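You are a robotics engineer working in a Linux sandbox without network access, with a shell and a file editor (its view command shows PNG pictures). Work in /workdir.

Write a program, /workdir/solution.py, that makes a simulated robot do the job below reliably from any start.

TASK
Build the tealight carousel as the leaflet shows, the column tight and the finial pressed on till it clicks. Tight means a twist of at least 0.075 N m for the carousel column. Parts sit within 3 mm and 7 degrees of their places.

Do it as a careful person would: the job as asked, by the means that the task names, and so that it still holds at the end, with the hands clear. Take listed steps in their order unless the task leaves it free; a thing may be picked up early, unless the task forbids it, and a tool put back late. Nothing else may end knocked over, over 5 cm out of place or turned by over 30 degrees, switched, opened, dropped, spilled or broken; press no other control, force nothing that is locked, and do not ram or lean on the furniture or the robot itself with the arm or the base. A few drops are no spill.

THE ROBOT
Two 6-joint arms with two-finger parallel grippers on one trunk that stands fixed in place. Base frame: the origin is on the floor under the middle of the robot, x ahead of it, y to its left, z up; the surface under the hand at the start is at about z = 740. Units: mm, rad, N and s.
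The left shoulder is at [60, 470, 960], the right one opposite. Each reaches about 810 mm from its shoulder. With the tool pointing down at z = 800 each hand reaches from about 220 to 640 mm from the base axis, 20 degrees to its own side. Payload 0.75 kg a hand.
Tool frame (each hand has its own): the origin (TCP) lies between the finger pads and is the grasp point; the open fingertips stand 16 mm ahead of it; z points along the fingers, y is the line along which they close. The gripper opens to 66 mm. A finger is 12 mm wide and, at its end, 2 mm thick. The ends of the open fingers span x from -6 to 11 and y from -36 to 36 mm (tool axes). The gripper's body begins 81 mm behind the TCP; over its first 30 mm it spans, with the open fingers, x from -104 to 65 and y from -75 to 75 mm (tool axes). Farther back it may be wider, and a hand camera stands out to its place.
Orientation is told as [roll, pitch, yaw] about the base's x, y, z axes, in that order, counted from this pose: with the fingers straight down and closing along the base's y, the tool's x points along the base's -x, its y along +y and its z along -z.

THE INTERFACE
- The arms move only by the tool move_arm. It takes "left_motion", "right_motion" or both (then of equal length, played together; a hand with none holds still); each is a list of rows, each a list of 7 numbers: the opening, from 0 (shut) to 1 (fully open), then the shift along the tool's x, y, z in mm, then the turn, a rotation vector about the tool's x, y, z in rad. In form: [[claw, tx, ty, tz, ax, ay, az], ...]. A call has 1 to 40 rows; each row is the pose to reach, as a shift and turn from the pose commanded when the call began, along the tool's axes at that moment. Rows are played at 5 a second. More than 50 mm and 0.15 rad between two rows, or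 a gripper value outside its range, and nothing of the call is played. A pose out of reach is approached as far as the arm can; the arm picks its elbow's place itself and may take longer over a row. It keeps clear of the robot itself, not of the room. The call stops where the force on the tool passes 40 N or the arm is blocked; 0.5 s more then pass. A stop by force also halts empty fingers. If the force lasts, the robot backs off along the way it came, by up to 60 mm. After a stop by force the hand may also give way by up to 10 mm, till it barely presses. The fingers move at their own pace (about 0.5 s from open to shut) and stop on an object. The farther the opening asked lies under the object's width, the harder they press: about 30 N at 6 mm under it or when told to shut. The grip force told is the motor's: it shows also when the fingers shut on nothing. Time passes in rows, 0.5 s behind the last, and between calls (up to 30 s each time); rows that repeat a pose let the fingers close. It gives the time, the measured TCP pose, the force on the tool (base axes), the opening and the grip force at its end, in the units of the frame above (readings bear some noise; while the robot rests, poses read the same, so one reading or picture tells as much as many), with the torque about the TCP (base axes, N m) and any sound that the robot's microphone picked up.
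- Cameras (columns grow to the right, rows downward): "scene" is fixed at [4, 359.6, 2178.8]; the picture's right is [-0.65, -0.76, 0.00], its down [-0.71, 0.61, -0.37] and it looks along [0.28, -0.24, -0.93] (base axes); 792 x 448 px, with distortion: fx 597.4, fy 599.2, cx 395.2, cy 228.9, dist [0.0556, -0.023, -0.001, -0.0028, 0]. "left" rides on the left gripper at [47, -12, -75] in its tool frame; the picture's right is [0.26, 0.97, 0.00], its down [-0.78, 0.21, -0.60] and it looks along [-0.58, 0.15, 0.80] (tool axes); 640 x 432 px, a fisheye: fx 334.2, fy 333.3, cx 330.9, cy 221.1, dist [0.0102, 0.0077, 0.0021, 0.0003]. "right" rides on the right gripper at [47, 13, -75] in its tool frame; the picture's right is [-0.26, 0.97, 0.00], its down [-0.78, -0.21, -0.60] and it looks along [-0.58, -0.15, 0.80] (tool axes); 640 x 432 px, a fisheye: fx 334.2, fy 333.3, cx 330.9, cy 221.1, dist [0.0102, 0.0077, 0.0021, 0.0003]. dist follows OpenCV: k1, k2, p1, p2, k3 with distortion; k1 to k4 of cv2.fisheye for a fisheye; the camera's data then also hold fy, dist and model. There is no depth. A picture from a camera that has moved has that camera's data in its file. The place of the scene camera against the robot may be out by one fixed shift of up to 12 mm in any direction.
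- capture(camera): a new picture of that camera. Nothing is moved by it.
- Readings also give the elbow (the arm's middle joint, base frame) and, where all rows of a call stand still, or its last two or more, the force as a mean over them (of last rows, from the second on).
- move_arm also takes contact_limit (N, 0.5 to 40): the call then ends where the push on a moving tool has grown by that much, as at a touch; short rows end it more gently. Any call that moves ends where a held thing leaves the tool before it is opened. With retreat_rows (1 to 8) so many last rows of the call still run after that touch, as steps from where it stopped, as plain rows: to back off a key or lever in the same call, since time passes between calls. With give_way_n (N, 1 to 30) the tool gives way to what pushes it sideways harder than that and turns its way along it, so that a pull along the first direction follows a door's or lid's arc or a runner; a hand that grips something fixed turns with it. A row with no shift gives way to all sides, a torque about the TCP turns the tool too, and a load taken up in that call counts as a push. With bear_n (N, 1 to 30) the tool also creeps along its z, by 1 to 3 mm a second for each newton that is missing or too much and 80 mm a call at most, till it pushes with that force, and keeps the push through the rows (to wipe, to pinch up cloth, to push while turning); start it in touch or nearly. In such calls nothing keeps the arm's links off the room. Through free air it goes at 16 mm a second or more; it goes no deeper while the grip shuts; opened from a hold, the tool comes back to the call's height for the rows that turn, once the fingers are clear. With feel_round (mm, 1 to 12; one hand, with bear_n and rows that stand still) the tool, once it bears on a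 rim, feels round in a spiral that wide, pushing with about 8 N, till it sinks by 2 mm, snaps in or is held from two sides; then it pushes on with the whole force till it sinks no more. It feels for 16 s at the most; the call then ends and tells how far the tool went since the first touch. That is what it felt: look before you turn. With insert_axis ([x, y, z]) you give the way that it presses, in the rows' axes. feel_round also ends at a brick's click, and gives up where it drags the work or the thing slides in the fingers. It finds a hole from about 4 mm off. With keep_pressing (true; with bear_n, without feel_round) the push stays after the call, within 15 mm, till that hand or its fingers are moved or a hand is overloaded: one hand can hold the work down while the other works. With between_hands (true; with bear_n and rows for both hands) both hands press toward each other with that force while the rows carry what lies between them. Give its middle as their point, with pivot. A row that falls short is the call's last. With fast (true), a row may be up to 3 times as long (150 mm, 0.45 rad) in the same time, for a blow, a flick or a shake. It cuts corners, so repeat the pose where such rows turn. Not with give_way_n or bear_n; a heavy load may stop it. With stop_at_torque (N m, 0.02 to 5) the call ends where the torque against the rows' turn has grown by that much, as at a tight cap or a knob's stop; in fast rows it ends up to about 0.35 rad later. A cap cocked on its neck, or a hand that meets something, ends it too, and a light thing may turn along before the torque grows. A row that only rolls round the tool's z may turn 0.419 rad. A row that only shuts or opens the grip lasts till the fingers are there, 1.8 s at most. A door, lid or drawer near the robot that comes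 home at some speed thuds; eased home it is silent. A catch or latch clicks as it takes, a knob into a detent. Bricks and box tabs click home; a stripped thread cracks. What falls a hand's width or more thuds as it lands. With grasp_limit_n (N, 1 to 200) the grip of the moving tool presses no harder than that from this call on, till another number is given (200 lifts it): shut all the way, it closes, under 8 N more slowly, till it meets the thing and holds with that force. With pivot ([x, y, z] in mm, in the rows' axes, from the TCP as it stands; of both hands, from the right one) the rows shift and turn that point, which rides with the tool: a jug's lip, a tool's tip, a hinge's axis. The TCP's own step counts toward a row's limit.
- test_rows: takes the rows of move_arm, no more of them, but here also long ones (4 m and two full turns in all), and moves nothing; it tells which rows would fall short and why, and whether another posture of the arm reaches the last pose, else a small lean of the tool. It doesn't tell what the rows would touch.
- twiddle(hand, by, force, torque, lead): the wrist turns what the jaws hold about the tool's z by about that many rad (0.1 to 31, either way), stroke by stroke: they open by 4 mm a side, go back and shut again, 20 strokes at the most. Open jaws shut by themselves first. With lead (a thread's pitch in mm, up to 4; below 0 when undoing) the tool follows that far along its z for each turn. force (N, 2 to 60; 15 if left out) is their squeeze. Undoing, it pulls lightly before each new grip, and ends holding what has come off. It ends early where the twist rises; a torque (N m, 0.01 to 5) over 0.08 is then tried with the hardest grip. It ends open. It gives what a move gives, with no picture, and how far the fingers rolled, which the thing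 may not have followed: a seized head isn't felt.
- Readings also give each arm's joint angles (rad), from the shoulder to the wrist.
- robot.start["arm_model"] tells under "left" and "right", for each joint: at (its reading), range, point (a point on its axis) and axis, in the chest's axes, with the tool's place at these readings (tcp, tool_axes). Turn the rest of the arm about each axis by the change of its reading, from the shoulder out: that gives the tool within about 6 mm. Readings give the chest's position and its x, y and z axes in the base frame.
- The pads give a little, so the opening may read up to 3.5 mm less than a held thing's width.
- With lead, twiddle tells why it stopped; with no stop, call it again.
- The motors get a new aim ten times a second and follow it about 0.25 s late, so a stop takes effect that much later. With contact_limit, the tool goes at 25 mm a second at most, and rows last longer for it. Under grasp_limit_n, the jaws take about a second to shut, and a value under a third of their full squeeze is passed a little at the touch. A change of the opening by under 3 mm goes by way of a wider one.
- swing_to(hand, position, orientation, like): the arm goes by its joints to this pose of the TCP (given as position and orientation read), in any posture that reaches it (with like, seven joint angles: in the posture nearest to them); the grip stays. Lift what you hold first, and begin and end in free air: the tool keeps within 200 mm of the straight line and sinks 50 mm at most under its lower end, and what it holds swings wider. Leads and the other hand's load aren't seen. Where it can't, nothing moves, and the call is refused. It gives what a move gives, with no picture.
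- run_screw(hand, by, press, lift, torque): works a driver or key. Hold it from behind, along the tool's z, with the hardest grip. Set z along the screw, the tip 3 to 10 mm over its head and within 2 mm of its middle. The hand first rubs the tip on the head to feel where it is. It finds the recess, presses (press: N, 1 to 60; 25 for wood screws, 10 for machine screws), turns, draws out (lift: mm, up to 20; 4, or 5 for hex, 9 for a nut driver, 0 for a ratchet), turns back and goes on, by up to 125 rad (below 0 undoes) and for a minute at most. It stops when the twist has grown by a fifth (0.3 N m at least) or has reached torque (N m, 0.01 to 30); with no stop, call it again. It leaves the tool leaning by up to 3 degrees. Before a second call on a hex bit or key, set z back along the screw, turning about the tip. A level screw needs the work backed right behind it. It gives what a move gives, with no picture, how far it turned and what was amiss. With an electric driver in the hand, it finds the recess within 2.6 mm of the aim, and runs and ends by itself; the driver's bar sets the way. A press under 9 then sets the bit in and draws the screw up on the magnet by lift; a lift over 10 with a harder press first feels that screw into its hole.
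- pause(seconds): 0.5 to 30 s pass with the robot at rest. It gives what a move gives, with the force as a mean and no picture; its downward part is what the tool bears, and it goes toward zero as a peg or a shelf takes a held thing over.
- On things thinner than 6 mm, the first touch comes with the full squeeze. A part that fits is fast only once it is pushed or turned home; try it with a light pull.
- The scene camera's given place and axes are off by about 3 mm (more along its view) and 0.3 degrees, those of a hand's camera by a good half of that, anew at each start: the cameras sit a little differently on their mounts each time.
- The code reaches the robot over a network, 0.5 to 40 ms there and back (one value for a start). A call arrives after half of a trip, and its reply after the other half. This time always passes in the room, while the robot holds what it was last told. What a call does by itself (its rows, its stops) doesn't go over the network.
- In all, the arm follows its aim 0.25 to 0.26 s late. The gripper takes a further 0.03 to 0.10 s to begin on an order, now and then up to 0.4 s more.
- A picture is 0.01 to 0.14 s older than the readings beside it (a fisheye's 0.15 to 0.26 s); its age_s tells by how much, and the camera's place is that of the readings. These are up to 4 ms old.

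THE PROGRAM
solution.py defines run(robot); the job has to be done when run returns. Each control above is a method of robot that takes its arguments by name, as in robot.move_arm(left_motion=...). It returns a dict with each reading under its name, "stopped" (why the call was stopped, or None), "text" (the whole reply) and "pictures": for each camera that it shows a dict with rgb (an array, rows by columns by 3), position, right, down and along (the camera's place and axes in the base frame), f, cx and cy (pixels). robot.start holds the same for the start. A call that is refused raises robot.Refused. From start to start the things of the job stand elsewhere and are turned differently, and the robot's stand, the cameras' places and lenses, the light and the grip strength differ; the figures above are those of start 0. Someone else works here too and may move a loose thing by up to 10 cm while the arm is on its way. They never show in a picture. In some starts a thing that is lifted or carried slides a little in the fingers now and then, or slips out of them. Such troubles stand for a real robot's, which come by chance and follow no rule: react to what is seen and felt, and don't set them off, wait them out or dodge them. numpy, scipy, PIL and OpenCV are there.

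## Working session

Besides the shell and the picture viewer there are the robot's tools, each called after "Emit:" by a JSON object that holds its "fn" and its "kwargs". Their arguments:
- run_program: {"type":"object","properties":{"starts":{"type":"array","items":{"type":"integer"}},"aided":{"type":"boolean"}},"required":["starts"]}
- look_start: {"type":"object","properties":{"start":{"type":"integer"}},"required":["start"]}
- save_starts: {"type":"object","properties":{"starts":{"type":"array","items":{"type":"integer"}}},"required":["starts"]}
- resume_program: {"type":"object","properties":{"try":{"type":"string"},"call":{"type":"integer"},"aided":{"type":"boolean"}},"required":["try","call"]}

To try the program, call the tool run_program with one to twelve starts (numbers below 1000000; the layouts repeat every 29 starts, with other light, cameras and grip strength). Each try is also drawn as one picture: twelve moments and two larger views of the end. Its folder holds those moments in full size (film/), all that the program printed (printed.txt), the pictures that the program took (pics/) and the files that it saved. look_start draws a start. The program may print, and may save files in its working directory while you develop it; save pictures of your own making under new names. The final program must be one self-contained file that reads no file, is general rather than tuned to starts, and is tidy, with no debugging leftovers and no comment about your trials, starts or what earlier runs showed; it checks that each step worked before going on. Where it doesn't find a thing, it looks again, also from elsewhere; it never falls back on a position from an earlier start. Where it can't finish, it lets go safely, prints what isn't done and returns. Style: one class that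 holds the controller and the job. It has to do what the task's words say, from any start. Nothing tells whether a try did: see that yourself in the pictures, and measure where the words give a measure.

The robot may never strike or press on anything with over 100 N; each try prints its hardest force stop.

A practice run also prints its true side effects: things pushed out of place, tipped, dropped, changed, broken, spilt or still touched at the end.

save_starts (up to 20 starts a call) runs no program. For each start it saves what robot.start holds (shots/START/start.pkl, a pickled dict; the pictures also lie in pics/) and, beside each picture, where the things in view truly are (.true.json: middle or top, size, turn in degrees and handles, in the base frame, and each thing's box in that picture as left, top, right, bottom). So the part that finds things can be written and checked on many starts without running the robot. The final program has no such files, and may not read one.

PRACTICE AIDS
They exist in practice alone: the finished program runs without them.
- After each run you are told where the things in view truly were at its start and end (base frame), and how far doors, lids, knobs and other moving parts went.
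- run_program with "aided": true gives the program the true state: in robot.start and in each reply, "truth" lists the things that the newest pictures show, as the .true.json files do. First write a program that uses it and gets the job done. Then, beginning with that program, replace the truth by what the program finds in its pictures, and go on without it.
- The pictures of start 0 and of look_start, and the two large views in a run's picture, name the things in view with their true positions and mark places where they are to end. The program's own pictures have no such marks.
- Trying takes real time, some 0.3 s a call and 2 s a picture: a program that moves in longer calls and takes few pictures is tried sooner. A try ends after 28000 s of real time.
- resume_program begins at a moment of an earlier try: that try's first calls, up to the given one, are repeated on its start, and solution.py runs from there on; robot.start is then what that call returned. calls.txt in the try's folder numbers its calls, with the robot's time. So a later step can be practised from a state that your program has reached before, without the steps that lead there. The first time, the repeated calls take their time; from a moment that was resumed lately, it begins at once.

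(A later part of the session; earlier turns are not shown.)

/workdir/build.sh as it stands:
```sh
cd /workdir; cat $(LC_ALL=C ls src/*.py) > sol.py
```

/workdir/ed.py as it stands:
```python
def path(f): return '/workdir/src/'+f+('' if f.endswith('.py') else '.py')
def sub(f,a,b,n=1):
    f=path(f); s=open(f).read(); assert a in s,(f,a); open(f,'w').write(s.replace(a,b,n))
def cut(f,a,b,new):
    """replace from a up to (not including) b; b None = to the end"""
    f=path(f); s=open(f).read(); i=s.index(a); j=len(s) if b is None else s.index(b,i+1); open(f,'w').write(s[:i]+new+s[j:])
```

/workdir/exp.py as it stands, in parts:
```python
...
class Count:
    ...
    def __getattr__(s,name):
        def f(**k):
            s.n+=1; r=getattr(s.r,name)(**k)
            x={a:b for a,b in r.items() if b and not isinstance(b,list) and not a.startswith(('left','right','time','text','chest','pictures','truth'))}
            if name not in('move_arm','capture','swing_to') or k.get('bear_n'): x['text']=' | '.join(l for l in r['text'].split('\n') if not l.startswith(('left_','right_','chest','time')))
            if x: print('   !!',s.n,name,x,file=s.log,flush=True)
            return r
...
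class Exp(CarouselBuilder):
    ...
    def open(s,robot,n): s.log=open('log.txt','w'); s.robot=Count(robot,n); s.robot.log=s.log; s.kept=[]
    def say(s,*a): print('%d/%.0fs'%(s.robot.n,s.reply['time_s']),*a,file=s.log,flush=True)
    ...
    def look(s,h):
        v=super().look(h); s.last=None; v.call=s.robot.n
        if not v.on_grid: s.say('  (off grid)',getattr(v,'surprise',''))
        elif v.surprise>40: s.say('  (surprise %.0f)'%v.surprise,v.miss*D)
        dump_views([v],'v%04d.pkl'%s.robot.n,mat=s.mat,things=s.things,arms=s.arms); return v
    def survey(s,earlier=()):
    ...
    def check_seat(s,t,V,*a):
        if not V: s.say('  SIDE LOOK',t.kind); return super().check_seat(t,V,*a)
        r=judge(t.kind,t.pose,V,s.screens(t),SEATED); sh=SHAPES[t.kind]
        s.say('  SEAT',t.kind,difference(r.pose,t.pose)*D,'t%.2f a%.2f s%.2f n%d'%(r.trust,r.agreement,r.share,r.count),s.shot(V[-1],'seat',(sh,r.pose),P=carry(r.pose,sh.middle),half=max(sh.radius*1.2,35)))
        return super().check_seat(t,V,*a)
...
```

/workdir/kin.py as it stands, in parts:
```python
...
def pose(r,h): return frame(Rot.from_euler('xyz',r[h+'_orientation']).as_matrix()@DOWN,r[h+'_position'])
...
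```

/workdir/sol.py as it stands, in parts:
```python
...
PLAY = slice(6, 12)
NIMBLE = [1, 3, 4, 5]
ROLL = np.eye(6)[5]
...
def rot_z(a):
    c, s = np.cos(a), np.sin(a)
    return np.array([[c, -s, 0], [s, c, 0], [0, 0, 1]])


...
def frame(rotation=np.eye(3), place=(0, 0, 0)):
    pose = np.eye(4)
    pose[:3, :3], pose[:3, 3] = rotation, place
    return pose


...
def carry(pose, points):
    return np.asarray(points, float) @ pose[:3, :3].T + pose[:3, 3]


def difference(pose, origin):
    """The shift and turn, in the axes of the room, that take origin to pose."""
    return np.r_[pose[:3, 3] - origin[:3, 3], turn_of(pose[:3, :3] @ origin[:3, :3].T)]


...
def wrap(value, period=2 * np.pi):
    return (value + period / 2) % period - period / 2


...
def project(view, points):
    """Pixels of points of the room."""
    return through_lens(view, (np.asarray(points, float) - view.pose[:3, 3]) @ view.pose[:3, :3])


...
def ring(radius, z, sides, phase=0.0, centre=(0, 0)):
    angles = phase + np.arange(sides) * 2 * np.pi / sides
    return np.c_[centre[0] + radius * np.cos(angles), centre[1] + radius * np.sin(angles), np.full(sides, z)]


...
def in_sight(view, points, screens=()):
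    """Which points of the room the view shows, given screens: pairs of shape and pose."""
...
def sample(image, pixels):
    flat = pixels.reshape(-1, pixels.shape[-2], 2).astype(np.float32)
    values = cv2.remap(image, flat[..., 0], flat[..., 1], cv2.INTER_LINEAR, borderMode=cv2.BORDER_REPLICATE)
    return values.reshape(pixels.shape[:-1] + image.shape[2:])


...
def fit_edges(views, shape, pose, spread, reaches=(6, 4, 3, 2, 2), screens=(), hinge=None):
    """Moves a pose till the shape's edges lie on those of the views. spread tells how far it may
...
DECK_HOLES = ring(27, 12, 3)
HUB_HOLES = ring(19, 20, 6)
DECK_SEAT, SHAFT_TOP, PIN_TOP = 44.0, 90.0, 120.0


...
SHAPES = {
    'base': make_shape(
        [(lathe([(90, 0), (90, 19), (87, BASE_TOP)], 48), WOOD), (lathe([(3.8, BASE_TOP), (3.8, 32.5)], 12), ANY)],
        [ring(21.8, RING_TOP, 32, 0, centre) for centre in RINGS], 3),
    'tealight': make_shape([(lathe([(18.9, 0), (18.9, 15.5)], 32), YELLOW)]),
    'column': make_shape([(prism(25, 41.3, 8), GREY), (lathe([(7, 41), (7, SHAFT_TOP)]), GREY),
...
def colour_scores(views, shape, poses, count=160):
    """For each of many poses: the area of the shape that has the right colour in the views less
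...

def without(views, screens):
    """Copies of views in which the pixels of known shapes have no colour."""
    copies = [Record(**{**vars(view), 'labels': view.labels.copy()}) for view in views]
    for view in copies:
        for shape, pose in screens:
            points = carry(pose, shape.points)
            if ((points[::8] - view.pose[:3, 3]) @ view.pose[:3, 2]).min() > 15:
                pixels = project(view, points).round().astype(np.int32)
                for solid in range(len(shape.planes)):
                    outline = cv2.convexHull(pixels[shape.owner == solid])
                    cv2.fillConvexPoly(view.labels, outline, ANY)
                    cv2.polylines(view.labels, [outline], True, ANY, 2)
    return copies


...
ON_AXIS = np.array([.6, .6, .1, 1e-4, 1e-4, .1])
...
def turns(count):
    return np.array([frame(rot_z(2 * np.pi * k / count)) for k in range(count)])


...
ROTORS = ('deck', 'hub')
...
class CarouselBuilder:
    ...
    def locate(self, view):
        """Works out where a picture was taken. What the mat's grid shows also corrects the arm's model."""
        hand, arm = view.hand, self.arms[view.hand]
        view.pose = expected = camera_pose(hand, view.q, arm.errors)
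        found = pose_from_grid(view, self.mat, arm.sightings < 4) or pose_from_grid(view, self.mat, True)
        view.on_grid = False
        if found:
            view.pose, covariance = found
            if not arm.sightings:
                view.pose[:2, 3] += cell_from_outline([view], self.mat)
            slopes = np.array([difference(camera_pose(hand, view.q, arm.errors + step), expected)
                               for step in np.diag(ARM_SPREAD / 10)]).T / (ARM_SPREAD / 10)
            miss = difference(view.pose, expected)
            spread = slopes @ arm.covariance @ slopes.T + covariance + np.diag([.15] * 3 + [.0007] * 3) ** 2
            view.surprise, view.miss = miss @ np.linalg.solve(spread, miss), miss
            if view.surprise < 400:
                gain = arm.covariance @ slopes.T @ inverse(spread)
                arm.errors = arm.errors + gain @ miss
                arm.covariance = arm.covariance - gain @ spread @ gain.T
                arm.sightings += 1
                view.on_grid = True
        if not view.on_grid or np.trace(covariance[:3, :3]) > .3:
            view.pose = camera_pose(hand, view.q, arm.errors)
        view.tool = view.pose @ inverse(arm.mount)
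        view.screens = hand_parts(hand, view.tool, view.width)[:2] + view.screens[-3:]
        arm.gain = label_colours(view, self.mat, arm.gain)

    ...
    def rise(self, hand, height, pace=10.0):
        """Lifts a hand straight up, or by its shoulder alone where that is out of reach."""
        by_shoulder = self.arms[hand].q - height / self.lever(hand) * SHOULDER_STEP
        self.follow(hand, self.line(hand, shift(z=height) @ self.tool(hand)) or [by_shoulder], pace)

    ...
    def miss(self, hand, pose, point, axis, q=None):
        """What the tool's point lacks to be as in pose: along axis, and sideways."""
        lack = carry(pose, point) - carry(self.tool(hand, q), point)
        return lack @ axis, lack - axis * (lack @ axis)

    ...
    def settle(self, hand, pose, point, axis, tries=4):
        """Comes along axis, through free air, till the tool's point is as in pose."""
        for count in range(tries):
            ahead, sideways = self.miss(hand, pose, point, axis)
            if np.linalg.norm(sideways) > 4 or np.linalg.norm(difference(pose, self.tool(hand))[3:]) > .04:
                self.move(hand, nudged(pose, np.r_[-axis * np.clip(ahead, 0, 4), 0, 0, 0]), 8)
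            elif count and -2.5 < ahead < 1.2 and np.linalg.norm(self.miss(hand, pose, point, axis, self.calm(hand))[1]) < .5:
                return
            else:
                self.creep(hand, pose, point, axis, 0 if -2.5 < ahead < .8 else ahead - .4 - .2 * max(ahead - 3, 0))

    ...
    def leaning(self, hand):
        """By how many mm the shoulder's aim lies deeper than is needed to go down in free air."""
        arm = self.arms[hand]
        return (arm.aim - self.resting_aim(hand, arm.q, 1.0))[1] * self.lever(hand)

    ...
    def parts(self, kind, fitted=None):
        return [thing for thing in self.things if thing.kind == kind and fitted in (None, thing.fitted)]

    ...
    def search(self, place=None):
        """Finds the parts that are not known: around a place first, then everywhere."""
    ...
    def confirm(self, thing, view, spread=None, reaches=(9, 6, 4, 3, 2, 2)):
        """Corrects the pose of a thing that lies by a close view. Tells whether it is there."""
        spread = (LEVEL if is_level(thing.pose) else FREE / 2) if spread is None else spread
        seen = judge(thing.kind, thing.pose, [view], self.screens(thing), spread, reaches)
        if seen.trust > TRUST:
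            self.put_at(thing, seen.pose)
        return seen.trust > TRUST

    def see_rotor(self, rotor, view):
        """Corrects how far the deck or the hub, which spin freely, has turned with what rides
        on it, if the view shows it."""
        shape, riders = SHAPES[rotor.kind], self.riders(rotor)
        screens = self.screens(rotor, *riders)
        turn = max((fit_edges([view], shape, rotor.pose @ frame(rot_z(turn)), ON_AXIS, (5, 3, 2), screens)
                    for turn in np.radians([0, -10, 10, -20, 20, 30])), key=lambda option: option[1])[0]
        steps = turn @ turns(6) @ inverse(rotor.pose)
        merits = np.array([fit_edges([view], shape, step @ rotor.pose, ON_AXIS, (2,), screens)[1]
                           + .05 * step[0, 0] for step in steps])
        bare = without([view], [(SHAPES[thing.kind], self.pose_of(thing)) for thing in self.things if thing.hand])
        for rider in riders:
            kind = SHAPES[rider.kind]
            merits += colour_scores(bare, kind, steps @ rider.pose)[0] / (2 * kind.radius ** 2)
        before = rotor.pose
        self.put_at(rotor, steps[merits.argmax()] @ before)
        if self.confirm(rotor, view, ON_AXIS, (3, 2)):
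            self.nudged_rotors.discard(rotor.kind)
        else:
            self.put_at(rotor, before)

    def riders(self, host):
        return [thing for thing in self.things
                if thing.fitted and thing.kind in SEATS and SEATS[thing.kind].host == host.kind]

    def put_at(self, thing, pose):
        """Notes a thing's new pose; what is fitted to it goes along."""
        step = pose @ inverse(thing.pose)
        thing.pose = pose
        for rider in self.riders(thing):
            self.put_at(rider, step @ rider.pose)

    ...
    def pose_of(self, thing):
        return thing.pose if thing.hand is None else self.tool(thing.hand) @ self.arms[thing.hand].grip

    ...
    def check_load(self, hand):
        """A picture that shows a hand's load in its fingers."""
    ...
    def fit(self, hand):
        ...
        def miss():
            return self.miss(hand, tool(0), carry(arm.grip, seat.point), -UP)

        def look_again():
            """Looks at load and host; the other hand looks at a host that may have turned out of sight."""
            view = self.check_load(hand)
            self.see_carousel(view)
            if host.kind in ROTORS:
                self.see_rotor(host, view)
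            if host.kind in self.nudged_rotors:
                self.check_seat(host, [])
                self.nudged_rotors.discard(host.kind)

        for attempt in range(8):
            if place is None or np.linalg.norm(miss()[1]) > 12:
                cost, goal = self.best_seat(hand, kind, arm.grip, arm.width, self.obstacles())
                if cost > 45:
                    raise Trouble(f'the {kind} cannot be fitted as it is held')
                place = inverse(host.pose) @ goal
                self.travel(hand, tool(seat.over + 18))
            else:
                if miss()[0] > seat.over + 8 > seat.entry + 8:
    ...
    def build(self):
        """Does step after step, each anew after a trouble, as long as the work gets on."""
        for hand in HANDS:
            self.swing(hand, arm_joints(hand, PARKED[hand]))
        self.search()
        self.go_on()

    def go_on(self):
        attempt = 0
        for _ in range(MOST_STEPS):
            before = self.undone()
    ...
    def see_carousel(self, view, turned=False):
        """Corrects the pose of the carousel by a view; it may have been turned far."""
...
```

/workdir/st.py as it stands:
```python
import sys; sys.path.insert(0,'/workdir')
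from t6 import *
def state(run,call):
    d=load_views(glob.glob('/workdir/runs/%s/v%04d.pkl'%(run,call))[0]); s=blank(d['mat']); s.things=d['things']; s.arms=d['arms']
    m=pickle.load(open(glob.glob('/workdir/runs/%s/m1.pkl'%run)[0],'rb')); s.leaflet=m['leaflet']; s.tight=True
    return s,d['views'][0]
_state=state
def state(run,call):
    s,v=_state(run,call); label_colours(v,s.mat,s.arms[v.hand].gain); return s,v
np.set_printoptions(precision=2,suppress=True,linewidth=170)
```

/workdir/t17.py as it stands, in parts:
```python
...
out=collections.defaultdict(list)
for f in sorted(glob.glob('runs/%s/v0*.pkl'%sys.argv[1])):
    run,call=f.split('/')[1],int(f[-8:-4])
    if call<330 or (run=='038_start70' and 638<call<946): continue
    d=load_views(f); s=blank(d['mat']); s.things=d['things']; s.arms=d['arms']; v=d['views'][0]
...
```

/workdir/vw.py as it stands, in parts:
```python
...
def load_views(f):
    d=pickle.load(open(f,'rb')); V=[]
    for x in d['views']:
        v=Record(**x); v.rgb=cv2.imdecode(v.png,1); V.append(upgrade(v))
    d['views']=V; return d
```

```bash
cd /workdir && awk '{split($1,x,"/"); c=x[1]+0; if (c>=715 && c<=790) print}' runs/038_start74/log.txt | grep -v settle | cut -c1-170
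```

```text
718/1098s   see vane  [ 0.4  0.5 -0.2  0.5 -1.8  0.7] t0.80 a0.80 s0.83 n206 [o152]
725/1106s   at [-1.   0.1  0.1  0.6  0.1  0.5]
728/1109s   grip  [ 0.3  0.1 -0.  -0.3 -0.2  0.2] t0.70 a0.86 s0.65 n56 w5.9 1 [o153]
731/1119s   grip  [ 0.3 -0.1 -0.3  0.3  0.7 -0. ] t0.62 a0.68 s0.64 n58 w5.9 6 [o154]
731/1119s   see hub  [-0.  -0.1  0.   0.  -0.   0.3] t0.87 a0.89 s0.93 n96 [o155]
734/1122s   grip  [-0.3 -0.   0.1  0.1 -1.1  0.1] t0.63 a0.71 s0.64 n56 w5.9 6 [o156]
734/1122s   see hub  [ 0.2 -0.1  0.   0.  -0.   0.5] t0.80 a0.75 s0.94 n92 [o157]
734/1122s   turned hub 60
736/1127s   grip  [ 0.2 -0.1 -0.2  0.2  0.3 -0. ] t0.62 a0.70 s0.63 n58 w5.9 6 [o158]
736/1127s   see hub  [-0.  0.  0.  0. -0. -0.] t0.88 a0.90 s0.93 n101 [o159]
736/1127s   turned hub -60
738/1131s   grip  [ 0.1 -0.  -0.1 -0.1 -0.2  0. ] t0.63 a0.73 s0.61 n58 w5.9 6 [o160]
738/1131s   see hub  [-0.  -0.   0.  -0.  -0.   0.2] t0.90 a0.95 s0.92 n94 [o161]
741/1134s   grip  [-0.1  0.  -0.1  0.  -0.3  0.1] t0.63 a0.73 s0.62 n56 w5.9 6 [o162]
741/1134s   see hub  [ 0.1 -0.1  0.   0.  -0.   0.4] t0.81 a0.77 s0.94 n90 [o163]
741/1134s   turned hub 60
743/1139s   grip  [ 0.1 -0.1 -0.2 -0.   0.3 -0.1] t0.66 a0.79 s0.63 n58 w5.9 4 [o164]
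743/1139s   see hub  [ 0.  0.  0.  0. -0. -0.] t0.90 a0.93 s0.93 n99 [o165]
743/1139s   turned hub -59
745/1143s   grip  [ 0.1 -0.  -0.1 -0.1 -0.1  0. ] t0.64 a0.75 s0.62 n59 w5.9 6 [o166]
745/1143s   see hub  [-0.  -0.   0.  -0.  -0.   0.1] t0.88 a0.94 s0.90 n90 [o167]
749/1147s   grip  [-0.1 -0.  -0.  -0.  -0.3  0. ] t0.66 a0.82 s0.62 n56 w5.9 1 [o168]
749/1147s   see hub  [-0.  -0.   0.   0.  -0.   0.1] t0.81 a0.77 s0.93 n99 [o169]
759/1158s   pressed left -1.1 14.7(0.3;-3) 12.5(1.2;-3) 10.0(1.0;-3) 3.3(1.3;-1) 0.5(0.3;-1) 0.1(0.2;1) -0.1(0.6;3) -0.3(0.1;5) -0.6(0.2;7) -1.1(0.4;8)
763/1162s   see base  [ 0.  0.  0. -0. -0.  0.] t0.80 a1.00 s0.83 n28 [o170]
763/1162s   see deck NO [-0.1 -0.  -0.  -0.   0.   0.5] t0.00 a1.00 s0.00 n2 [o171]
763/1162s   see hub  [ 0.  -0.2  0.  -0.  -0.   0.5] t0.86 a0.86 s0.93 n100 [o172]
763/1162s   SEAT vane [-0.1 -0.   0.4  3.8 -0.5  0.5] t0.77 a0.81 s0.78 n162 [o173]
763/1162s MARK m18 ['vane'] try 0
763/1162s PICK vane left lean -168 w13 cost 21.1 open 27 [434. 192. 753.] roll -86 relay
766/1183s   see vane  [ 0.3 -0.2  0.2 -0.2 -1.8  0.3] t0.80 a0.81 s0.82 n207 [o174]
772/1191s   at [ 0.2  0.2 -0.1  0.5  0.7 -0.2]
775/1194s   grip  [ 0.2 -0.3 -0.3  0.6 -0.  -0.1] t0.83 a0.89 s0.84 n96 w11.8 1 [o175]
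775/1194s  lay down
784/1214s  find vane 2 0.84 [577. 320. 761.] [-32.  12. 179.] [o176]
784/1214s MARK m19 ['vane'] try 1
784/1214s PICK vane left lean -12 w7 cost 5.0 open 21 [577. 320. 761.] roll -32 
786/1218s   see vane  [ 0.4  1.2  0.4  2.8 -1.7  0.6] t0.81 a0.89 s0.78 n150 [o177]
```

```bash
cd /workdir && cp -r src src_038 && python3 - <<'E'
from ed import *
cut('cf_find','    def see_rotor(self','    def riders(self','''    def see_rotor(self, rotor, view):
        """Corrects how far the deck or the hub, which spin freely, has turned with what rides
        on it, if the view shows it."""
        shape, riders = SHAPES[rotor.kind], self.riders(rotor)
        screens = self.screens(rotor, *riders)
        turn = max((fit_edges([view], shape, rotor.pose @ frame(rot_z(turn)), ON_AXIS, (5, 3, 2), screens)
                    for turn in np.radians([0, -10, 10, -20, 20, 30])), key=lambda option: option[1])[0]
        steps = turn @ turns(6) @ inverse(rotor.pose)
        merits = np.array([fit_edges([view], shape, step @ rotor.pose, ON_AXIS, (2,), screens)[1]
                           + .3 * step[0, 0] for step in steps])
        for hole in carry(rotor.pose, HOLES[rotor.kind]):
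            filled = any(np.linalg.norm((rider.pose[:3, 3] - hole)[:2]) < 9 for rider in riders)
            merits += [(-.5 if filled else .5) * shows_hole(view, carry(step, hole), screens) for step in steps]
        bare = without([view], [(SHAPES[thing.kind], self.pose_of(thing)) for thing in self.things if thing.hand])
        for rider in riders:
            kind = SHAPES[rider.kind]
            merits += colour_scores(bare, kind, steps @ rider.pose)[0] / (2 * kind.radius ** 2)
        before = rotor.pose
        self.put_at(rotor, steps[merits.argmax()] @ before)
        if self.confirm(rotor, view, ON_AXIS, (3, 2)):
            self.nudged_rotors.discard(rotor.kind)
        else:
            self.put_at(rotor, before)

''')
sub('b3x_colour','def without(views','''def shows_hole(view, place, screens):
    """Whether a view shows an empty hole at a place: a spot far darker than what lies round it."""
    points = place + np.vstack([ring(1.5, 0, 4), ring(6.5, 0, 8)])
    shown = in_sight(view, points, screens)
    if not shown[:4].all() or shown[4:].sum() < 4:
        return False
    light = sample(view.rgb, project(view, points)).max(1) + 5.0
    return light[:4].mean() < .35 * np.median(light[4:][shown[4:]])


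def without(views''')
sub('b2_parts','HUB_HOLES = ring(19, 20, 6)\n',"HUB_HOLES = ring(19, 20, 6)\nHOLES = {'deck': DECK_HOLES, 'hub': HUB_HOLES}\n")
E
sh build.sh
cat > t18.py <<'E'
from st import *
import collections,importlib
old=importlib.import_module('good_037')
res=collections.Counter(); bad=[]
for f in sorted(glob.glob('runs/%s/v0*.pkl'%sys.argv[1])):
    run,call=f.split('/')[1],int(f[-8:-4])
    if call<330 or (run=='038_start70' and 638<call<946) or (run=='038_start74' and call in(736,743)): continue
    d=load_views(f); v=d['views'][0]
    if not any(t.kind=='deck' and t.fitted for t in d['things']): continue
    s,v=state(run,call); s.nudged_rotors=set()
    for kind,per,n in (('deck',120,3),('hub',60,6)):
        for r in s.parts(kind,True):
            k=len(s.riders(r))
            if np.linalg.norm(v.pose[:3,3]-r.pose[:3,3])>300 or (kind=='hub' and k in(0,6)) or (kind=='deck' and s.parts('hub',True)): continue
            p0=r.pose
            for name,cls in (('old',old.CarouselBuilder),('new',CarouselBuilder)):
              for a in (0,60 if call%2 else -60):
                s.put_at(r,p0@frame(rot_z(np.radians(a)))); cls.see_rotor(s,r,v)
                e=np.degrees(difference(r.pose,p0)[5]); e=wrap(e,120) if kind=='deck' and k in(0,3) else e
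                ok=abs(e)<25; res[kind,name,abs(a),ok]+=1
                if not ok and a==0: bad.append((name,kind,k,run,call,round(e)))
            s.put_at(r,p0)
for k in sorted(res): print(k,res[k])
print(bad)
E
(python3 t18.py '038*' > /tmp/a.txt &  python3 t18.py '03[56]*' > /tmp/b.txt; wait); cat /tmp/a.txt /tmp/b.txt
```

```text
('deck', 'new', 0, np.True_) 95
('deck', 'new', 60, np.False_) 32
('deck', 'new', 60, np.True_) 63
('deck', 'old', 0, np.True_) 95
('deck', 'old', 60, np.False_) 26
('deck', 'old', 60, np.True_) 69
('hub', 'new', 0, np.True_) 147
('hub', 'new', 60, np.False_) 60
('hub', 'new', 60, np.True_) 87
('hub', 'old', 0, np.False_) 3
('hub', 'old', 0, np.True_) 144
('hub', 'old', 60, np.False_) 59
('hub', 'old', 60, np.True_) 88
[('old', 'hub', 3, '038_start74', 734, 60), ('old', 'hub', 3, '038_start74', 741, 60), ('old', 'hub', 3, '038_start74', 749, 60)]
('deck', 'new', 0, np.True_) 149
('deck', 'new', 60, np.False_) 35
('deck', 'new', 60, np.True_) 114
('deck', 'old', 0, np.True_) 149
('deck', 'old', 60, np.False_) 33
('deck', 'old', 60, np.True_) 116
('hub', 'new', 0, np.False_) 4
('hub', 'new', 0, np.True_) 242
('hub', 'new', 60, np.False_) 137
('hub', 'new', 60, np.True_) 109
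('hub', 'old', 0, np.False_) 4
('hub', 'old', 0, np.True_) 242
('hub', 'old', 60, np.False_) 131
('hub', 'old', 60, np.True_) 115
[('old', 'hub', 2, '035_start37', 821, -61), ('new', 'hub', 2, '035_start37', 821, -61), ('old', 'hub', 2, '035_start37', 836, -61), ('new', 'hub', 2, '035_start37', 836, -61), ('old', 'hub', 5, '036_start37', 735, -43), ('new', 'hub', 5, '036_start37', 735, -43), ('old', 'hub', 4, '036_start40', 716, 29), ('new', 'hub', 4, '036_start40', 716, 29)]
```

```bash
cd /workdir && python3 - <<'E'
from ed import *
sub('c_ctrl','''            view.surprise, view.miss = miss @ np.linalg.solve(spread, miss), miss
            if view.surprise < 400:
''','''            if miss @ np.linalg.solve(spread, miss) < 400:
''')
sub('c_ctrl','''        for count in range(tries):
            ahead, sideways = self.miss(hand, pose, point, axis)
            if np.linalg''','''        for count in range(tries):
            ahead, sideways = self.miss(hand, pose, point, axis)
            if count and ahead > 3.5 and self.leaning(hand) > BLOCKED:
                return
            if np.linalg''')
sub('c_ctrl','"""Comes along axis, through free air, till the tool\'s point is as in pose."""','"""Comes along axis till the tool\'s point is as in pose, or till something is in the way."""')
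sub('a_head','NIMBLE = ','# By how many mm the aim lies too deep when a hand that goes down has met something.\nBLOCKED = 7.0\nNIMBLE = ')
cut('e_hand','        def look_again():','        for attempt in range(8):','''        def look_again():
            """Looks at load and host; the other hand looks at a host that may have turned unseen."""
            blocked = self.leaning(hand) > BLOCKED
            if blocked:
                self.rise(hand, 15)
            view = self.check_load(hand)
            self.see_carousel(view)
            if host.kind in ROTORS:
                self.see_rotor(host, view)
                if blocked or host.kind in self.nudged_rotors:
                    self.check_seat(host, [])
                    self.nudged_rotors.discard(host.kind)

''')
sub('f_job','''        self.search()
        self.go_on()

    def go_on(self):
        attempt = 0
''','''        self.search()
        attempt = 0
''')
s=open('exp.py').read()
s=s.replace("""        if not v.on_grid: s.say('  (off grid)',getattr(v,'surprise',''))
        elif v.surprise>40: s.say('  (surprise %.0f)'%v.surprise,v.miss*D)
""","""        if not v.on_grid: s.say('  (off grid)')
""").replace("('left','right','time','text','chest','pictures','truth')","('left','right','time','text','chest','pictures','truth','stops so')")
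open('exp.py','w').write(s)
E
sh build.sh; python3 -c "import sol"
```

```text
(no output)
```

Emit:
{"fn": "run_program", "kwargs": {"starts": [75,76,77,78,80,81]}}

```text
start 75: the program ran to its end; ended at 1129 s after 747 calls; force stops 0; side effects: none; picture: runs/039_start75/film.png
truly, at the start (base frame, mm): beeswax tealight middle [551.0, 284.0, 756.0], turned -106.0 degrees; beeswax tealight middle [367.0, 215.0, 756.0], turned 166.0 degrees; beeswax tealight middle [553.0, 173.0, 756.0], turned 168.0 degrees; beeswax tealight middle [537.0, -206.0, 756.0], turned 77.0 degrees; carousel base middle [534.0, 0.0, 764.0], turned -90.0 degrees; green deck middle [643.0, 410.0, 758.0], turned 109.0 degrees; wooden tulip middle [401.0, -370.0, 767.0], turned 36.0 degrees; wooden tulip middle [555.0, -156.0, 767.0], turned 134.0 degrees; wooden tulip middle [551.0, -340.0, 767.0], turned -65.0 degrees; vane hub middle [632.0, -163.0, 758.0], turned -52.0 degrees; card vane middle [519.0, 433.0, 747.0], turned 40.0 degrees; card vane middle [348.0, 300.0, 752.0], turned 15.0 degrees; card vane middle [464.0, 153.0, 760.0], turned 82.0 degrees; card vane middle [374.0, -203.0, 761.0], turned -125.0 degrees; card vane middle [392.0, -305.0, 763.0], turned -34.0 degrees; card vane middle [548.0, -427.0, 749.0], turned 133.0 degrees
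truly, at the end (base frame, mm): beeswax tealight middle [449.0, 33.0, 778.0], turned -137.0 degrees; beeswax tealight middle [359.0, 45.0, 778.0], turned 121.0 degrees; beeswax tealight middle [439.0, -56.0, 778.0], turned -178.0 degrees; beeswax tealight middle [349.0, -45.0, 778.0], turned 71.0 degrees; carousel base middle [399.0, -6.0, 764.0], turned -97.0 degrees; green deck middle [399.0, -6.0, 827.0], turned -40.0 degrees; wooden tulip middle [419.0, -24.0, 837.0], turned -125.0 degrees; wooden tulip middle [374.0, -15.0, 837.0], turned -40.0 degrees; vane hub middle [399.0, -6.0, 870.0], turned -67.0 degrees; card vane middle [339.0, 2.0, 881.0], turned 173.0 degrees; card vane middle [435.0, 42.0, 881.0], turned 53.0 degrees; card vane middle [375.0, 49.0, 881.0], turned 113.0 degrees; card vane middle [363.0, -54.0, 881.0], turned -127.0 degrees; card vane middle [423.0, -61.0, 881.0], turned -67.0 degrees; card vane middle [458.0, -13.0, 881.0], turned -7.0 degrees; carousel column middle [399.0, -6.0, 830.0], turned -134.0 degrees
The carousel is built.
end 747 1128s cpu 134 {'base': 1, 'tealight': 4, 'column': 1, 'deck': 1, 'tulip': 3, 'hub': 1, 'vane': 6, 'finial': 1}

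start 76: the program ran to its end; ended at 1243 s after 780 calls; force stops 0; side effects: none; picture: runs/039_start76/film.png
truly, at the start (base frame, mm): beeswax tealight middle [484.0, 128.0, 756.0], turned 2.0 degrees; beeswax tealight middle [290.0, 184.0, 756.0], turned -173.0 degrees; beeswax tealight middle [341.0, -159.0, 756.0], turned 101.0 degrees; beeswax tealight middle [286.0, -144.0, 756.0], turned 86.0 degrees; carousel base middle [485.0, -22.0, 764.0], turned -90.0 degrees; green deck middle [625.0, 373.0, 760.0], turned -3.0 degrees; wooden tulip middle [628.0, -306.0, 767.0], turned -163.0 degrees; wooden tulip middle [391.0, -162.0, 767.0], turned -142.0 degrees; wooden tulip middle [526.0, -278.0, 767.0], turned -104.0 degrees; vane hub middle [597.0, -200.0, 758.0], turned 171.0 degrees; card vane middle [449.0, 319.0, 762.0], turned 20.0 degrees; card vane middle [309.0, 342.0, 753.0], turned 94.0 degrees; card vane middle [407.0, 173.0, 769.0], turned 0.0 degrees; card vane middle [474.0, -183.0, 762.0], turned 179.0 degrees; card vane middle [294.0, -292.0, 755.0], turned -109.0 degrees; card vane middle [630.0, -383.0, 758.0], turned -34.0 degrees
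truly, at the end (base frame, mm): beeswax tealight middle [417.0, 27.0, 778.0], turned -2.0 degrees; beeswax tealight middle [327.0, 39.0, 778.0], turned -146.0 degrees; beeswax tealight middle [316.0, -50.0, 778.0], turned 99.0 degrees; beeswax tealight middle [405.0, -62.0, 778.0], turned -35.0 degrees; carousel base middle [366.0, -11.0, 764.0], turned -98.0 degrees; green deck middle [365.0, -12.0, 827.0], turned -96.0 degrees; wooden tulip middle [390.0, 0.0, 837.0], turned -157.0 degrees; wooden tulip middle [362.0, -39.0, 837.0], turned -51.0 degrees; vane hub middle [366.0, -11.0, 870.0], turned -121.0 degrees; card vane middle [336.0, 41.0, 881.0], turned 119.0 degrees; card vane middle [396.0, 40.0, 881.0], turned 59.0 degrees; card vane middle [306.0, -10.0, 881.0], turned 179.0 degrees; card vane middle [335.0, -63.0, 881.0], turned -121.0 degrees; card vane middle [395.0, -63.0, 881.0], turned -61.0 degrees; card vane middle [426.0, -12.0, 881.0], turned -1.0 degrees; carousel column middle [366.0, -11.0, 830.0], turned -119.0 degrees
The carousel is built.
end 780 1243s cpu 182 {'base': 1, 'tealight': 4, 'column': 1, 'deck': 1, 'tulip': 3, 'hub': 1, 'vane': 6, 'finial': 1}

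start 77: the program ran to its end; ended at 1149 s after 753 calls; force stops 0; side effects: none; picture: runs/039_start77/film.png
truly, at the start (base frame, mm): beeswax tealight middle [298.0, 27.0, 756.0], turned 91.0 degrees; beeswax tealight middle [290.0, 200.0, 756.0], turned 17.0 degrees; beeswax tealight middle [324.0, -35.0, 756.0], turned -70.0 degrees; beeswax tealight middle [410.0, 167.0, 756.0], turned -63.0 degrees; carousel base middle [507.0, 7.0, 764.0], turned -94.0 degrees; green deck middle [549.0, 270.0, 761.0], turned -91.0 degrees; wooden tulip middle [301.0, -323.0, 767.0], turned -71.0 degrees; wooden tulip middle [613.0, -303.0, 767.0], turned 120.0 degrees; wooden tulip middle [357.0, -152.0, 767.0], turned -8.0 degrees; vane hub middle [575.0, -192.0, 758.0], turned 54.0 degrees; card vane middle [405.0, 315.0, 769.0], turned 0.0 degrees; card vane middle [519.0, 415.0, 747.0], turned 167.0 degrees; card vane middle [401.0, 407.0, 751.0], turned 134.0 degrees; card vane middle [405.0, -195.0, 769.0], turned 0.0 degrees; card vane middle [574.0, -416.0, 751.0], turned 36.0 degrees; card vane middle [278.0, -152.0, 751.0], turned 57.0 degrees
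truly, at the end (base frame, mm): beeswax tealight middle [326.0, 55.0, 778.0], turned 89.0 degrees; beeswax tealight middle [402.0, -46.0, 778.0], turned 89.0 degrees; beeswax tealight middle [313.0, -33.0, 778.0], turned -105.0 degrees; beeswax tealight middle [415.0, 43.0, 778.0], turned 179.0 degrees; carousel base middle [364.0, 5.0, 764.0], turned -98.0 degrees; green deck middle [363.0, 4.0, 827.0], turned -158.0 degrees; wooden tulip middle [385.0, -13.0, 837.0], turned -78.0 degrees; wooden tulip middle [367.0, 31.0, 837.0], turned -172.0 degrees; wooden tulip middle [338.0, -6.0, 837.0], turned -83.0 degrees; vane hub middle [363.0, 5.0, 870.0], turned 57.0 degrees; card vane middle [396.0, 55.0, 881.0], turned 57.0 degrees; card vane middle [337.0, 58.0, 881.0], turned 117.0 degrees; card vane middle [303.0, 9.0, 881.0], turned 177.0 degrees; card vane middle [423.0, 1.0, 881.0], turned -3.0 degrees; card vane middle [390.0, -49.0, 881.0], turned -63.0 degrees; card vane middle [330.0, -45.0, 881.0], turned -123.0 degrees
The carousel is built.
end 753 1149s cpu 125 {'base': 1, 'tealight': 4, 'column': 1, 'deck': 1, 'tulip': 3, 'hub': 1, 'vane': 6, 'finial': 1}

start 78: the program ran to its end; ended at 1316 s after 839 calls; force stops 0; side effects: none; picture: runs/039_start78/film.png
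truly, at the start (base frame, mm): beeswax tealight middle [317.0, 77.0, 753.0], turned -98.0 degrees; beeswax tealight middle [334.0, -113.0, 756.0], turned -101.0 degrees; beeswax tealight middle [482.0, 80.0, 756.0], turned -116.0 degrees; beeswax tealight middle [383.0, 77.0, 756.0], turned -142.0 degrees; carousel base middle [521.0, -74.0, 764.0], turned 90.0 degrees; green deck middle [670.0, 256.0, 761.0], turned -102.0 degrees; wooden tulip middle [608.0, -224.0, 767.0], turned 40.0 degrees; wooden tulip middle [652.0, -348.0, 767.0], turned -86.0 degrees; wooden tulip middle [492.0, -219.0, 767.0], turned 42.0 degrees; vane hub middle [549.0, -217.0, 758.0], turned -14.0 degrees; card vane middle [498.0, 307.0, 752.0], turned -81.0 degrees; card vane middle [478.0, 187.0, 755.0], turned 69.0 degrees; card vane middle [389.0, 353.0, 751.0], turned 127.0 degrees; card vane middle [617.0, -452.0, 752.0], turned -164.0 degrees; card vane middle [505.0, -438.0, 752.0], turned -34.0 degrees; card vane middle [335.0, -348.0, 758.0], turned 98.0 degrees
truly, at the end (base frame, mm): beeswax tealight middle [365.0, 30.0, 778.0], turned -169.0 degrees; beeswax tealight middle [360.0, -59.0, 778.0], turned -116.0 degrees; beeswax tealight middle [449.0, -65.0, 778.0], turned -97.0 degrees; beeswax tealight middle [455.0, 25.0, 778.0], turned -120.0 degrees; carousel base middle [407.0, -17.0, 764.0], turned 86.0 degrees; green deck middle [407.0, -17.0, 827.0], turned -150.0 degrees; wooden tulip middle [430.0, -31.0, 837.0], turned 168.0 degrees; wooden tulip middle [407.0, 9.0, 837.0], turned -1.0 degrees; wooden tulip middle [383.0, -31.0, 837.0], turned 91.0 degrees; vane hub middle [406.0, -17.0, 870.0], turned 11.0 degrees; card vane middle [367.0, 28.0, 881.0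], turned 131.0 degrees; card vane middle [425.0, 40.0, 881.0], turned 71.0 degrees; card vane middle [446.0, -62.0, 881.0], turned -49.0 degrees; card vane middle [387.0, -74.0, 881.0], turned -109.0 degrees; card vane middle [347.0, -29.0, 881.0], turned -169.0 degrees; card vane middle [465.0, -5.0, 881.0], turned 11.0 degrees
The carousel is built.
end 839 1316s cpu 138 {'base': 1, 'tealight': 4, 'column': 1, 'deck': 1, 'tulip': 3, 'hub': 1, 'vane': 6, 'finial': 1}

start 80: the program ran to its end; ended at 1171 s after 764 calls; force stops 0; side effects: none; picture: runs/039_start80/film.png
truly, at the start (base frame, mm): beeswax tealight middle [315.0, 259.0, 756.0], turned -15.0 degrees; beeswax tealight middle [291.0, 32.0, 756.0], turned -152.0 degrees; beeswax tealight middle [342.0, -129.0, 756.0], turned 49.0 degrees; beeswax tealight middle [299.0, 139.0, 756.0], turned -45.0 degrees; carousel base middle [507.0, 22.0, 764.0], turned 97.0 degrees; green deck middle [554.0, 245.0, 761.0], turned -90.0 degrees; wooden tulip middle [307.0, -345.0, 767.0], turned 1.0 degrees; wooden tulip middle [492.0, -243.0, 767.0], turned -13.0 degrees; wooden tulip middle [641.0, -274.0, 759.0], turned -115.0 degrees; vane hub middle [597.0, -181.0, 758.0], turned -161.0 degrees; card vane middle [358.0, 398.0, 751.0], turned -142.0 degrees; card vane middle [405.0, 255.0, 769.0], turned 0.0 degrees; card vane middle [405.0, 195.0, 769.0], turned 0.0 degrees; card vane middle [458.0, -144.0, 762.0], turned -35.0 degrees; card vane middle [422.0, -406.0, 748.0], turned 177.0 degrees; card vane middle [597.0, -396.0, 748.0], turned -167.0 degrees
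truly, at the end (base frame, mm): beeswax tealight middle [418.0, -27.0, 778.0], turned -87.0 degrees; beeswax tealight middle [409.0, 62.0, 778.0], turned -38.0 degrees; beeswax tealight middle [328.0, -36.0, 778.0], turned 17.0 degrees; beeswax tealight middle [319.0, 53.0, 778.0], turned -54.0 degrees; carousel base middle [368.0, 13.0, 764.0], turned 96.0 degrees; green deck middle [368.0, 13.0, 827.0], turned 145.0 degrees; wooden tulip middle [346.0, 28.0, 837.0], turned 67.0 degrees; wooden tulip middle [366.0, -14.0, 837.0], turned 51.0 degrees; vane hub middle [368.0, 13.0, 870.0], turned -127.0 degrees; card vane middle [345.0, 68.0, 881.0], turned 113.0 degrees; card vane middle [404.0, 61.0, 881.0], turned 53.0 degrees; card vane middle [308.0, 20.0, 881.0], turned 173.0 degrees; card vane middle [332.0, -35.0, 881.0], turned -127.0 degrees; card vane middle [391.0, -42.0, 881.0], turned -67.0 degrees; card vane middle [427.0, 6.0, 881.0], turned -7.0 degrees; carousel column middle [368.0, 13.0, 830.0], turned -75.0 degrees
The carousel is built.
end 764 1171s cpu 136 {'base': 1, 'tealight': 4, 'column': 1, 'deck': 1, 'tulip': 3, 'hub': 1, 'vane': 6, 'finial': 1}

start 81: the program ran to its end; ended at 1394 s after 856 calls; force stops 0; side effects: none; picture: runs/039_start81/film.png
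truly, at the start (base frame, mm): beeswax tealight middle [282.0, 18.0, 756.0], turned -121.0 degrees; beeswax tealight middle [300.0, 239.0, 756.0], turned -162.0 degrees; beeswax tealight middle [330.0, -381.0, 756.0], turned 69.0 degrees; beeswax tealight middle [274.0, -156.0, 755.0], turned -58.0 degrees; carousel base middle [484.0, -50.0, 764.0], turned -90.0 degrees; green deck middle [451.0, 143.0, 761.0], turned -91.0 degrees; wooden tulip middle [522.0, -325.0, 767.0], turned -179.0 degrees; wooden tulip middle [621.0, -253.0, 767.0], turned 142.0 degrees; wooden tulip middle [417.0, -299.0, 767.0], turned -118.0 degrees; vane hub middle [508.0, -505.0, 750.0], turned 37.0 degrees; card vane middle [495.0, 317.0, 752.0], turned -100.0 degrees; card vane middle [313.0, 117.0, 757.0], turned 3.0 degrees; card vane middle [592.0, 268.0, 762.0], turned -165.0 degrees; card vane middle [321.0, -253.0, 762.0], turned -76.0 degrees; card vane middle [443.0, -193.0, 762.0], turned 36.0 degrees; card vane middle [663.0, -335.0, 747.0], turned -112.0 degrees
truly, at the end (base frame, mm): beeswax tealight middle [311.0, -68.0, 778.0], turned -36.0 degrees; beeswax tealight middle [312.0, 21.0, 778.0], turned 143.0 degrees; beeswax tealight middle [400.0, -70.0, 778.0], turned -6.0 degrees; beeswax tealight middle [402.0, 20.0, 778.0], turned 124.0 degrees; carousel base middle [356.0, -24.0, 764.0], turned -91.0 degrees; green deck middle [356.0, -24.0, 827.0], turned -119.0 degrees; wooden tulip middle [343.0, -48.0, 837.0], turned -164.0 degrees; wooden tulip middle [343.0, -1.0, 837.0], turned 89.0 degrees; wooden tulip middle [383.0, -24.0, 837.0], turned 26.0 degrees; vane hub middle [356.0, -24.0, 870.0], turned 31.0 degrees; card vane middle [355.0, 35.0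, 881.0], turned 91.0 degrees; card vane middle [304.0, 5.0, 881.0], turned 151.0 degrees; card vane middle [408.0, -54.0, 881.0], turned -29.0 degrees; card vane middle [356.0, -84.0, 881.0], turned -89.0 degrees; card vane middle [304.0, -55.0, 881.0], turned -149.0 degrees; card vane middle [407.0, 6.0, 881.0], turned 31.0 degrees
The carousel is built.
end 856 1394s cpu 205 {'base': 1, 'tealight': 4, 'column': 1, 'deck': 1, 'tulip': 3, 'hub': 1, 'vane': 6, 'finial': 1}
```

```bash
cd /workdir && for d in runs/039_*; do echo == $d; grep "TROUBLE\|SIDE\|screw\|stopped\|heard\|turned hub" $d/log.txt | cut -c1-150; done
```

```text
== runs/039_start75
305/475s   screw 0.29000000000000004 q6 -1.68 [-7.3 -7.7  2.5]
533/805s TROUBLE Trouble('the vane is no longer there')
670/995s   turned hub 3
   !! 732 move_arm {'heard': 'snap'}
== runs/039_start76
289/431s   screw 0.37 q6 -1.89 [ 0.1 -2.1  2.8]
309/462s TROUBLE Trouble('the deck has shifted in the fingers')
742/1166s   turned hub 4
   !! 764 move_arm {'heard': 'snap'}
== runs/039_start77
338/524s   screw 0.30000000000000004 q6 -2.00 [ 0.9 -2.1  3.2]
652/987s   turned hub 3
   !! 739 move_arm {'heard': 'snap'}
== runs/039_start78
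217/390s TROUBLE Trouble('the tealight is no longer there')
374/603s   screw 0.32999999999999996 q6 2.18 [-2.1 -2.8  2.2]
568/867s   turned hub 3
   !! 823 move_arm {'heard': 'snap'}
== runs/039_start80
319/481s   screw 0.20999999999999996 q6 2.29 [-3.2  5.  -0.1]
602/907s   turned hub 3
645/961s   turned hub 3
   !! 751 move_arm {'heard': 'snap'}
== runs/039_start81
326/490s   screw 0.18 q6 -1.81 [-1.7 -4.   1.3]
816/1315s TROUBLE Trouble('the finial is no longer there')
   !! 840 move_arm {'heard': 'snap'}
```

View /workdir/runs/039_start81/film.png

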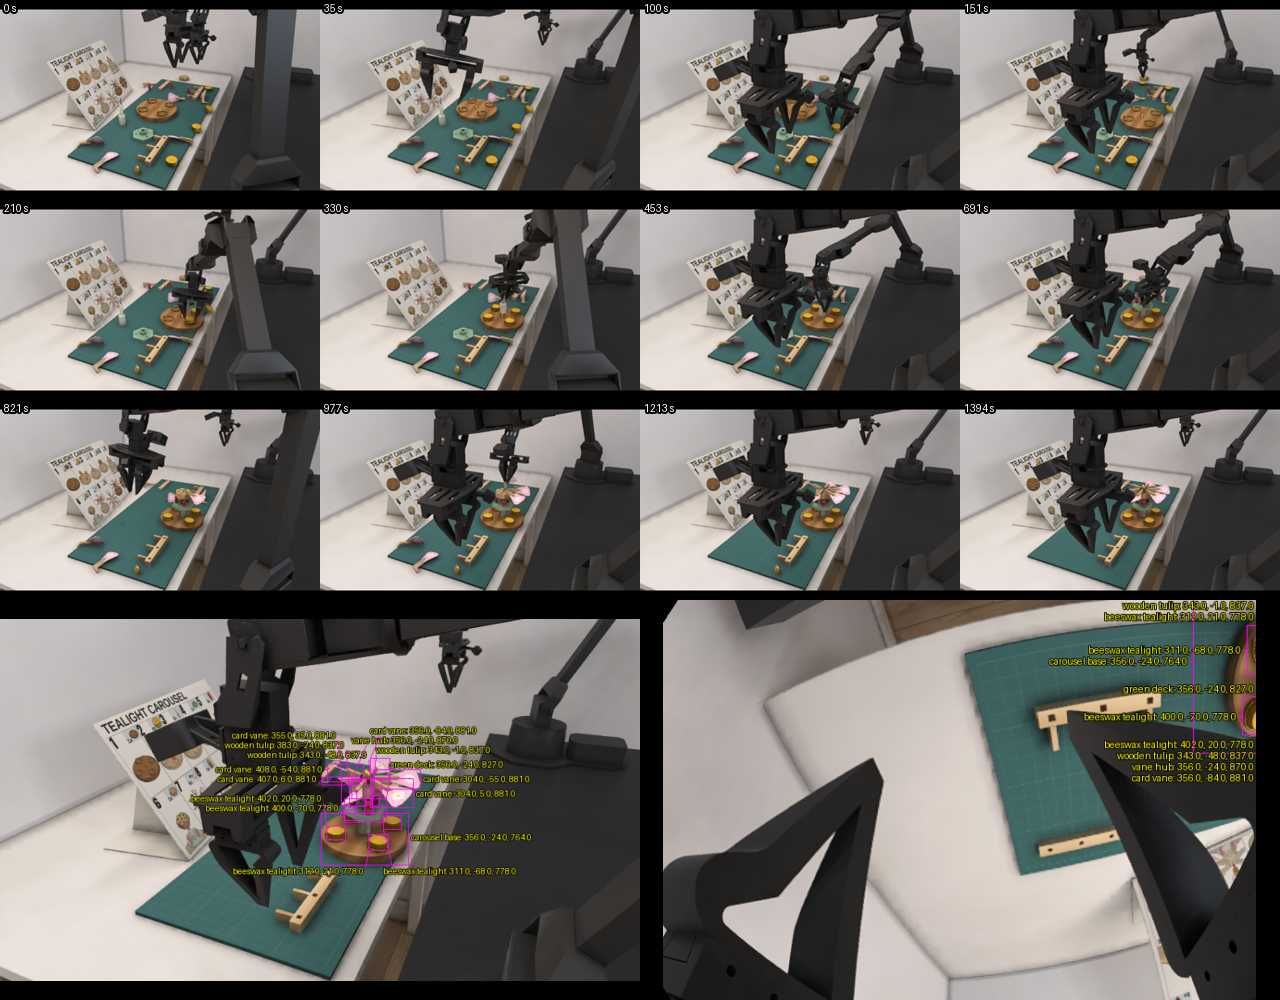

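```bash
cd /workdir; ls runs/039_start81 | grep -v "^o\|^v0\|^m" ; ls runs/039_start81/film
```

```text
__pycache__
calls.txt
film
film.png
log.txt
pics
play.txt
printed.txt
sol.py
solution.py
survey.pkl
00_0s.png
01_35s.png
02_100s.png
03_151s.png
04_210s.png
05_330s.png
06_453s.png
07_691s.png
08_821s.png
09_977s.png
10_1213s.png
11_1394s.png
```

```bash
cd /workdir && awk '{split($1,x,"/"); c=x[1]+0; if (c>=290 && c<=345) print}' runs/039_start76/log.txt | grep -v settle | cut -c1-170
```

```text
293/435s   see base  [ 0.  -0.   0.   0.  -0.  -0.2] t0.86 a0.82 s0.97 n114 [o43]
293/435s MARK m7 ['deck'] try 0
293/435s PICK deck left lean -24 w25 cost 2.3 open 39 [615. 375. 747.] roll 6 
297/449s   (off grid)
297/449s   see deck  [-0.9  0.4 -0.4 -0.2 -0.2  0.1] t0.87 a0.91 s0.86 n278 [o44]
306/460s   at [-0.3  0.  -0.5  0.4 -0.5 -0.2]
309/462s   (off grid)
309/462s   grip NO [0. 0. 0. 0. 0. 0.] t0.00 a0.95 s0.00 n206 w23.8 3 [o45]
309/462s TROUBLE Trouble('the deck has shifted in the fingers')
309/462s  lay down
319/484s  find deck 2 0.89 [551. 175. 748.] [-0.  0. 60.] [o46]
319/484s MARK m8 ['deck'] try 1
319/484s PICK deck left lean -36 w25 cost 3.1 open 39 [551. 175. 748.] roll -0 
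321/491s   see deck  [ 0.  -0.   0.   0.  -0.  -0.2] t0.74 a0.84 s0.67 n286 [o47]
329/500s   at [-0.1  0.4  0.1  0.5 -0.3 -0.2]
332/503s   grip  [-0.3  0.1  0.1 -0.1 -0.6 -0.1] t0.78 a0.97 s0.64 n185 w23.6 1 [o48]
334/507s   grip  [ 0.  -0.  -0.   0.1  0.2 -0. ] t0.83 a0.96 s0.75 n186 w23.6 1 [o49]
343/516s   grip  [0.  0.  0.1 0.  0.1 0. ] t0.82 a0.96 s0.72 n187 w23.6 1 [o50]
343/516s   see base  [ 0.8  0.1 -0.   0.   0.  -1.1] t0.85 a1.00 s0.86 n44 [o51]
```

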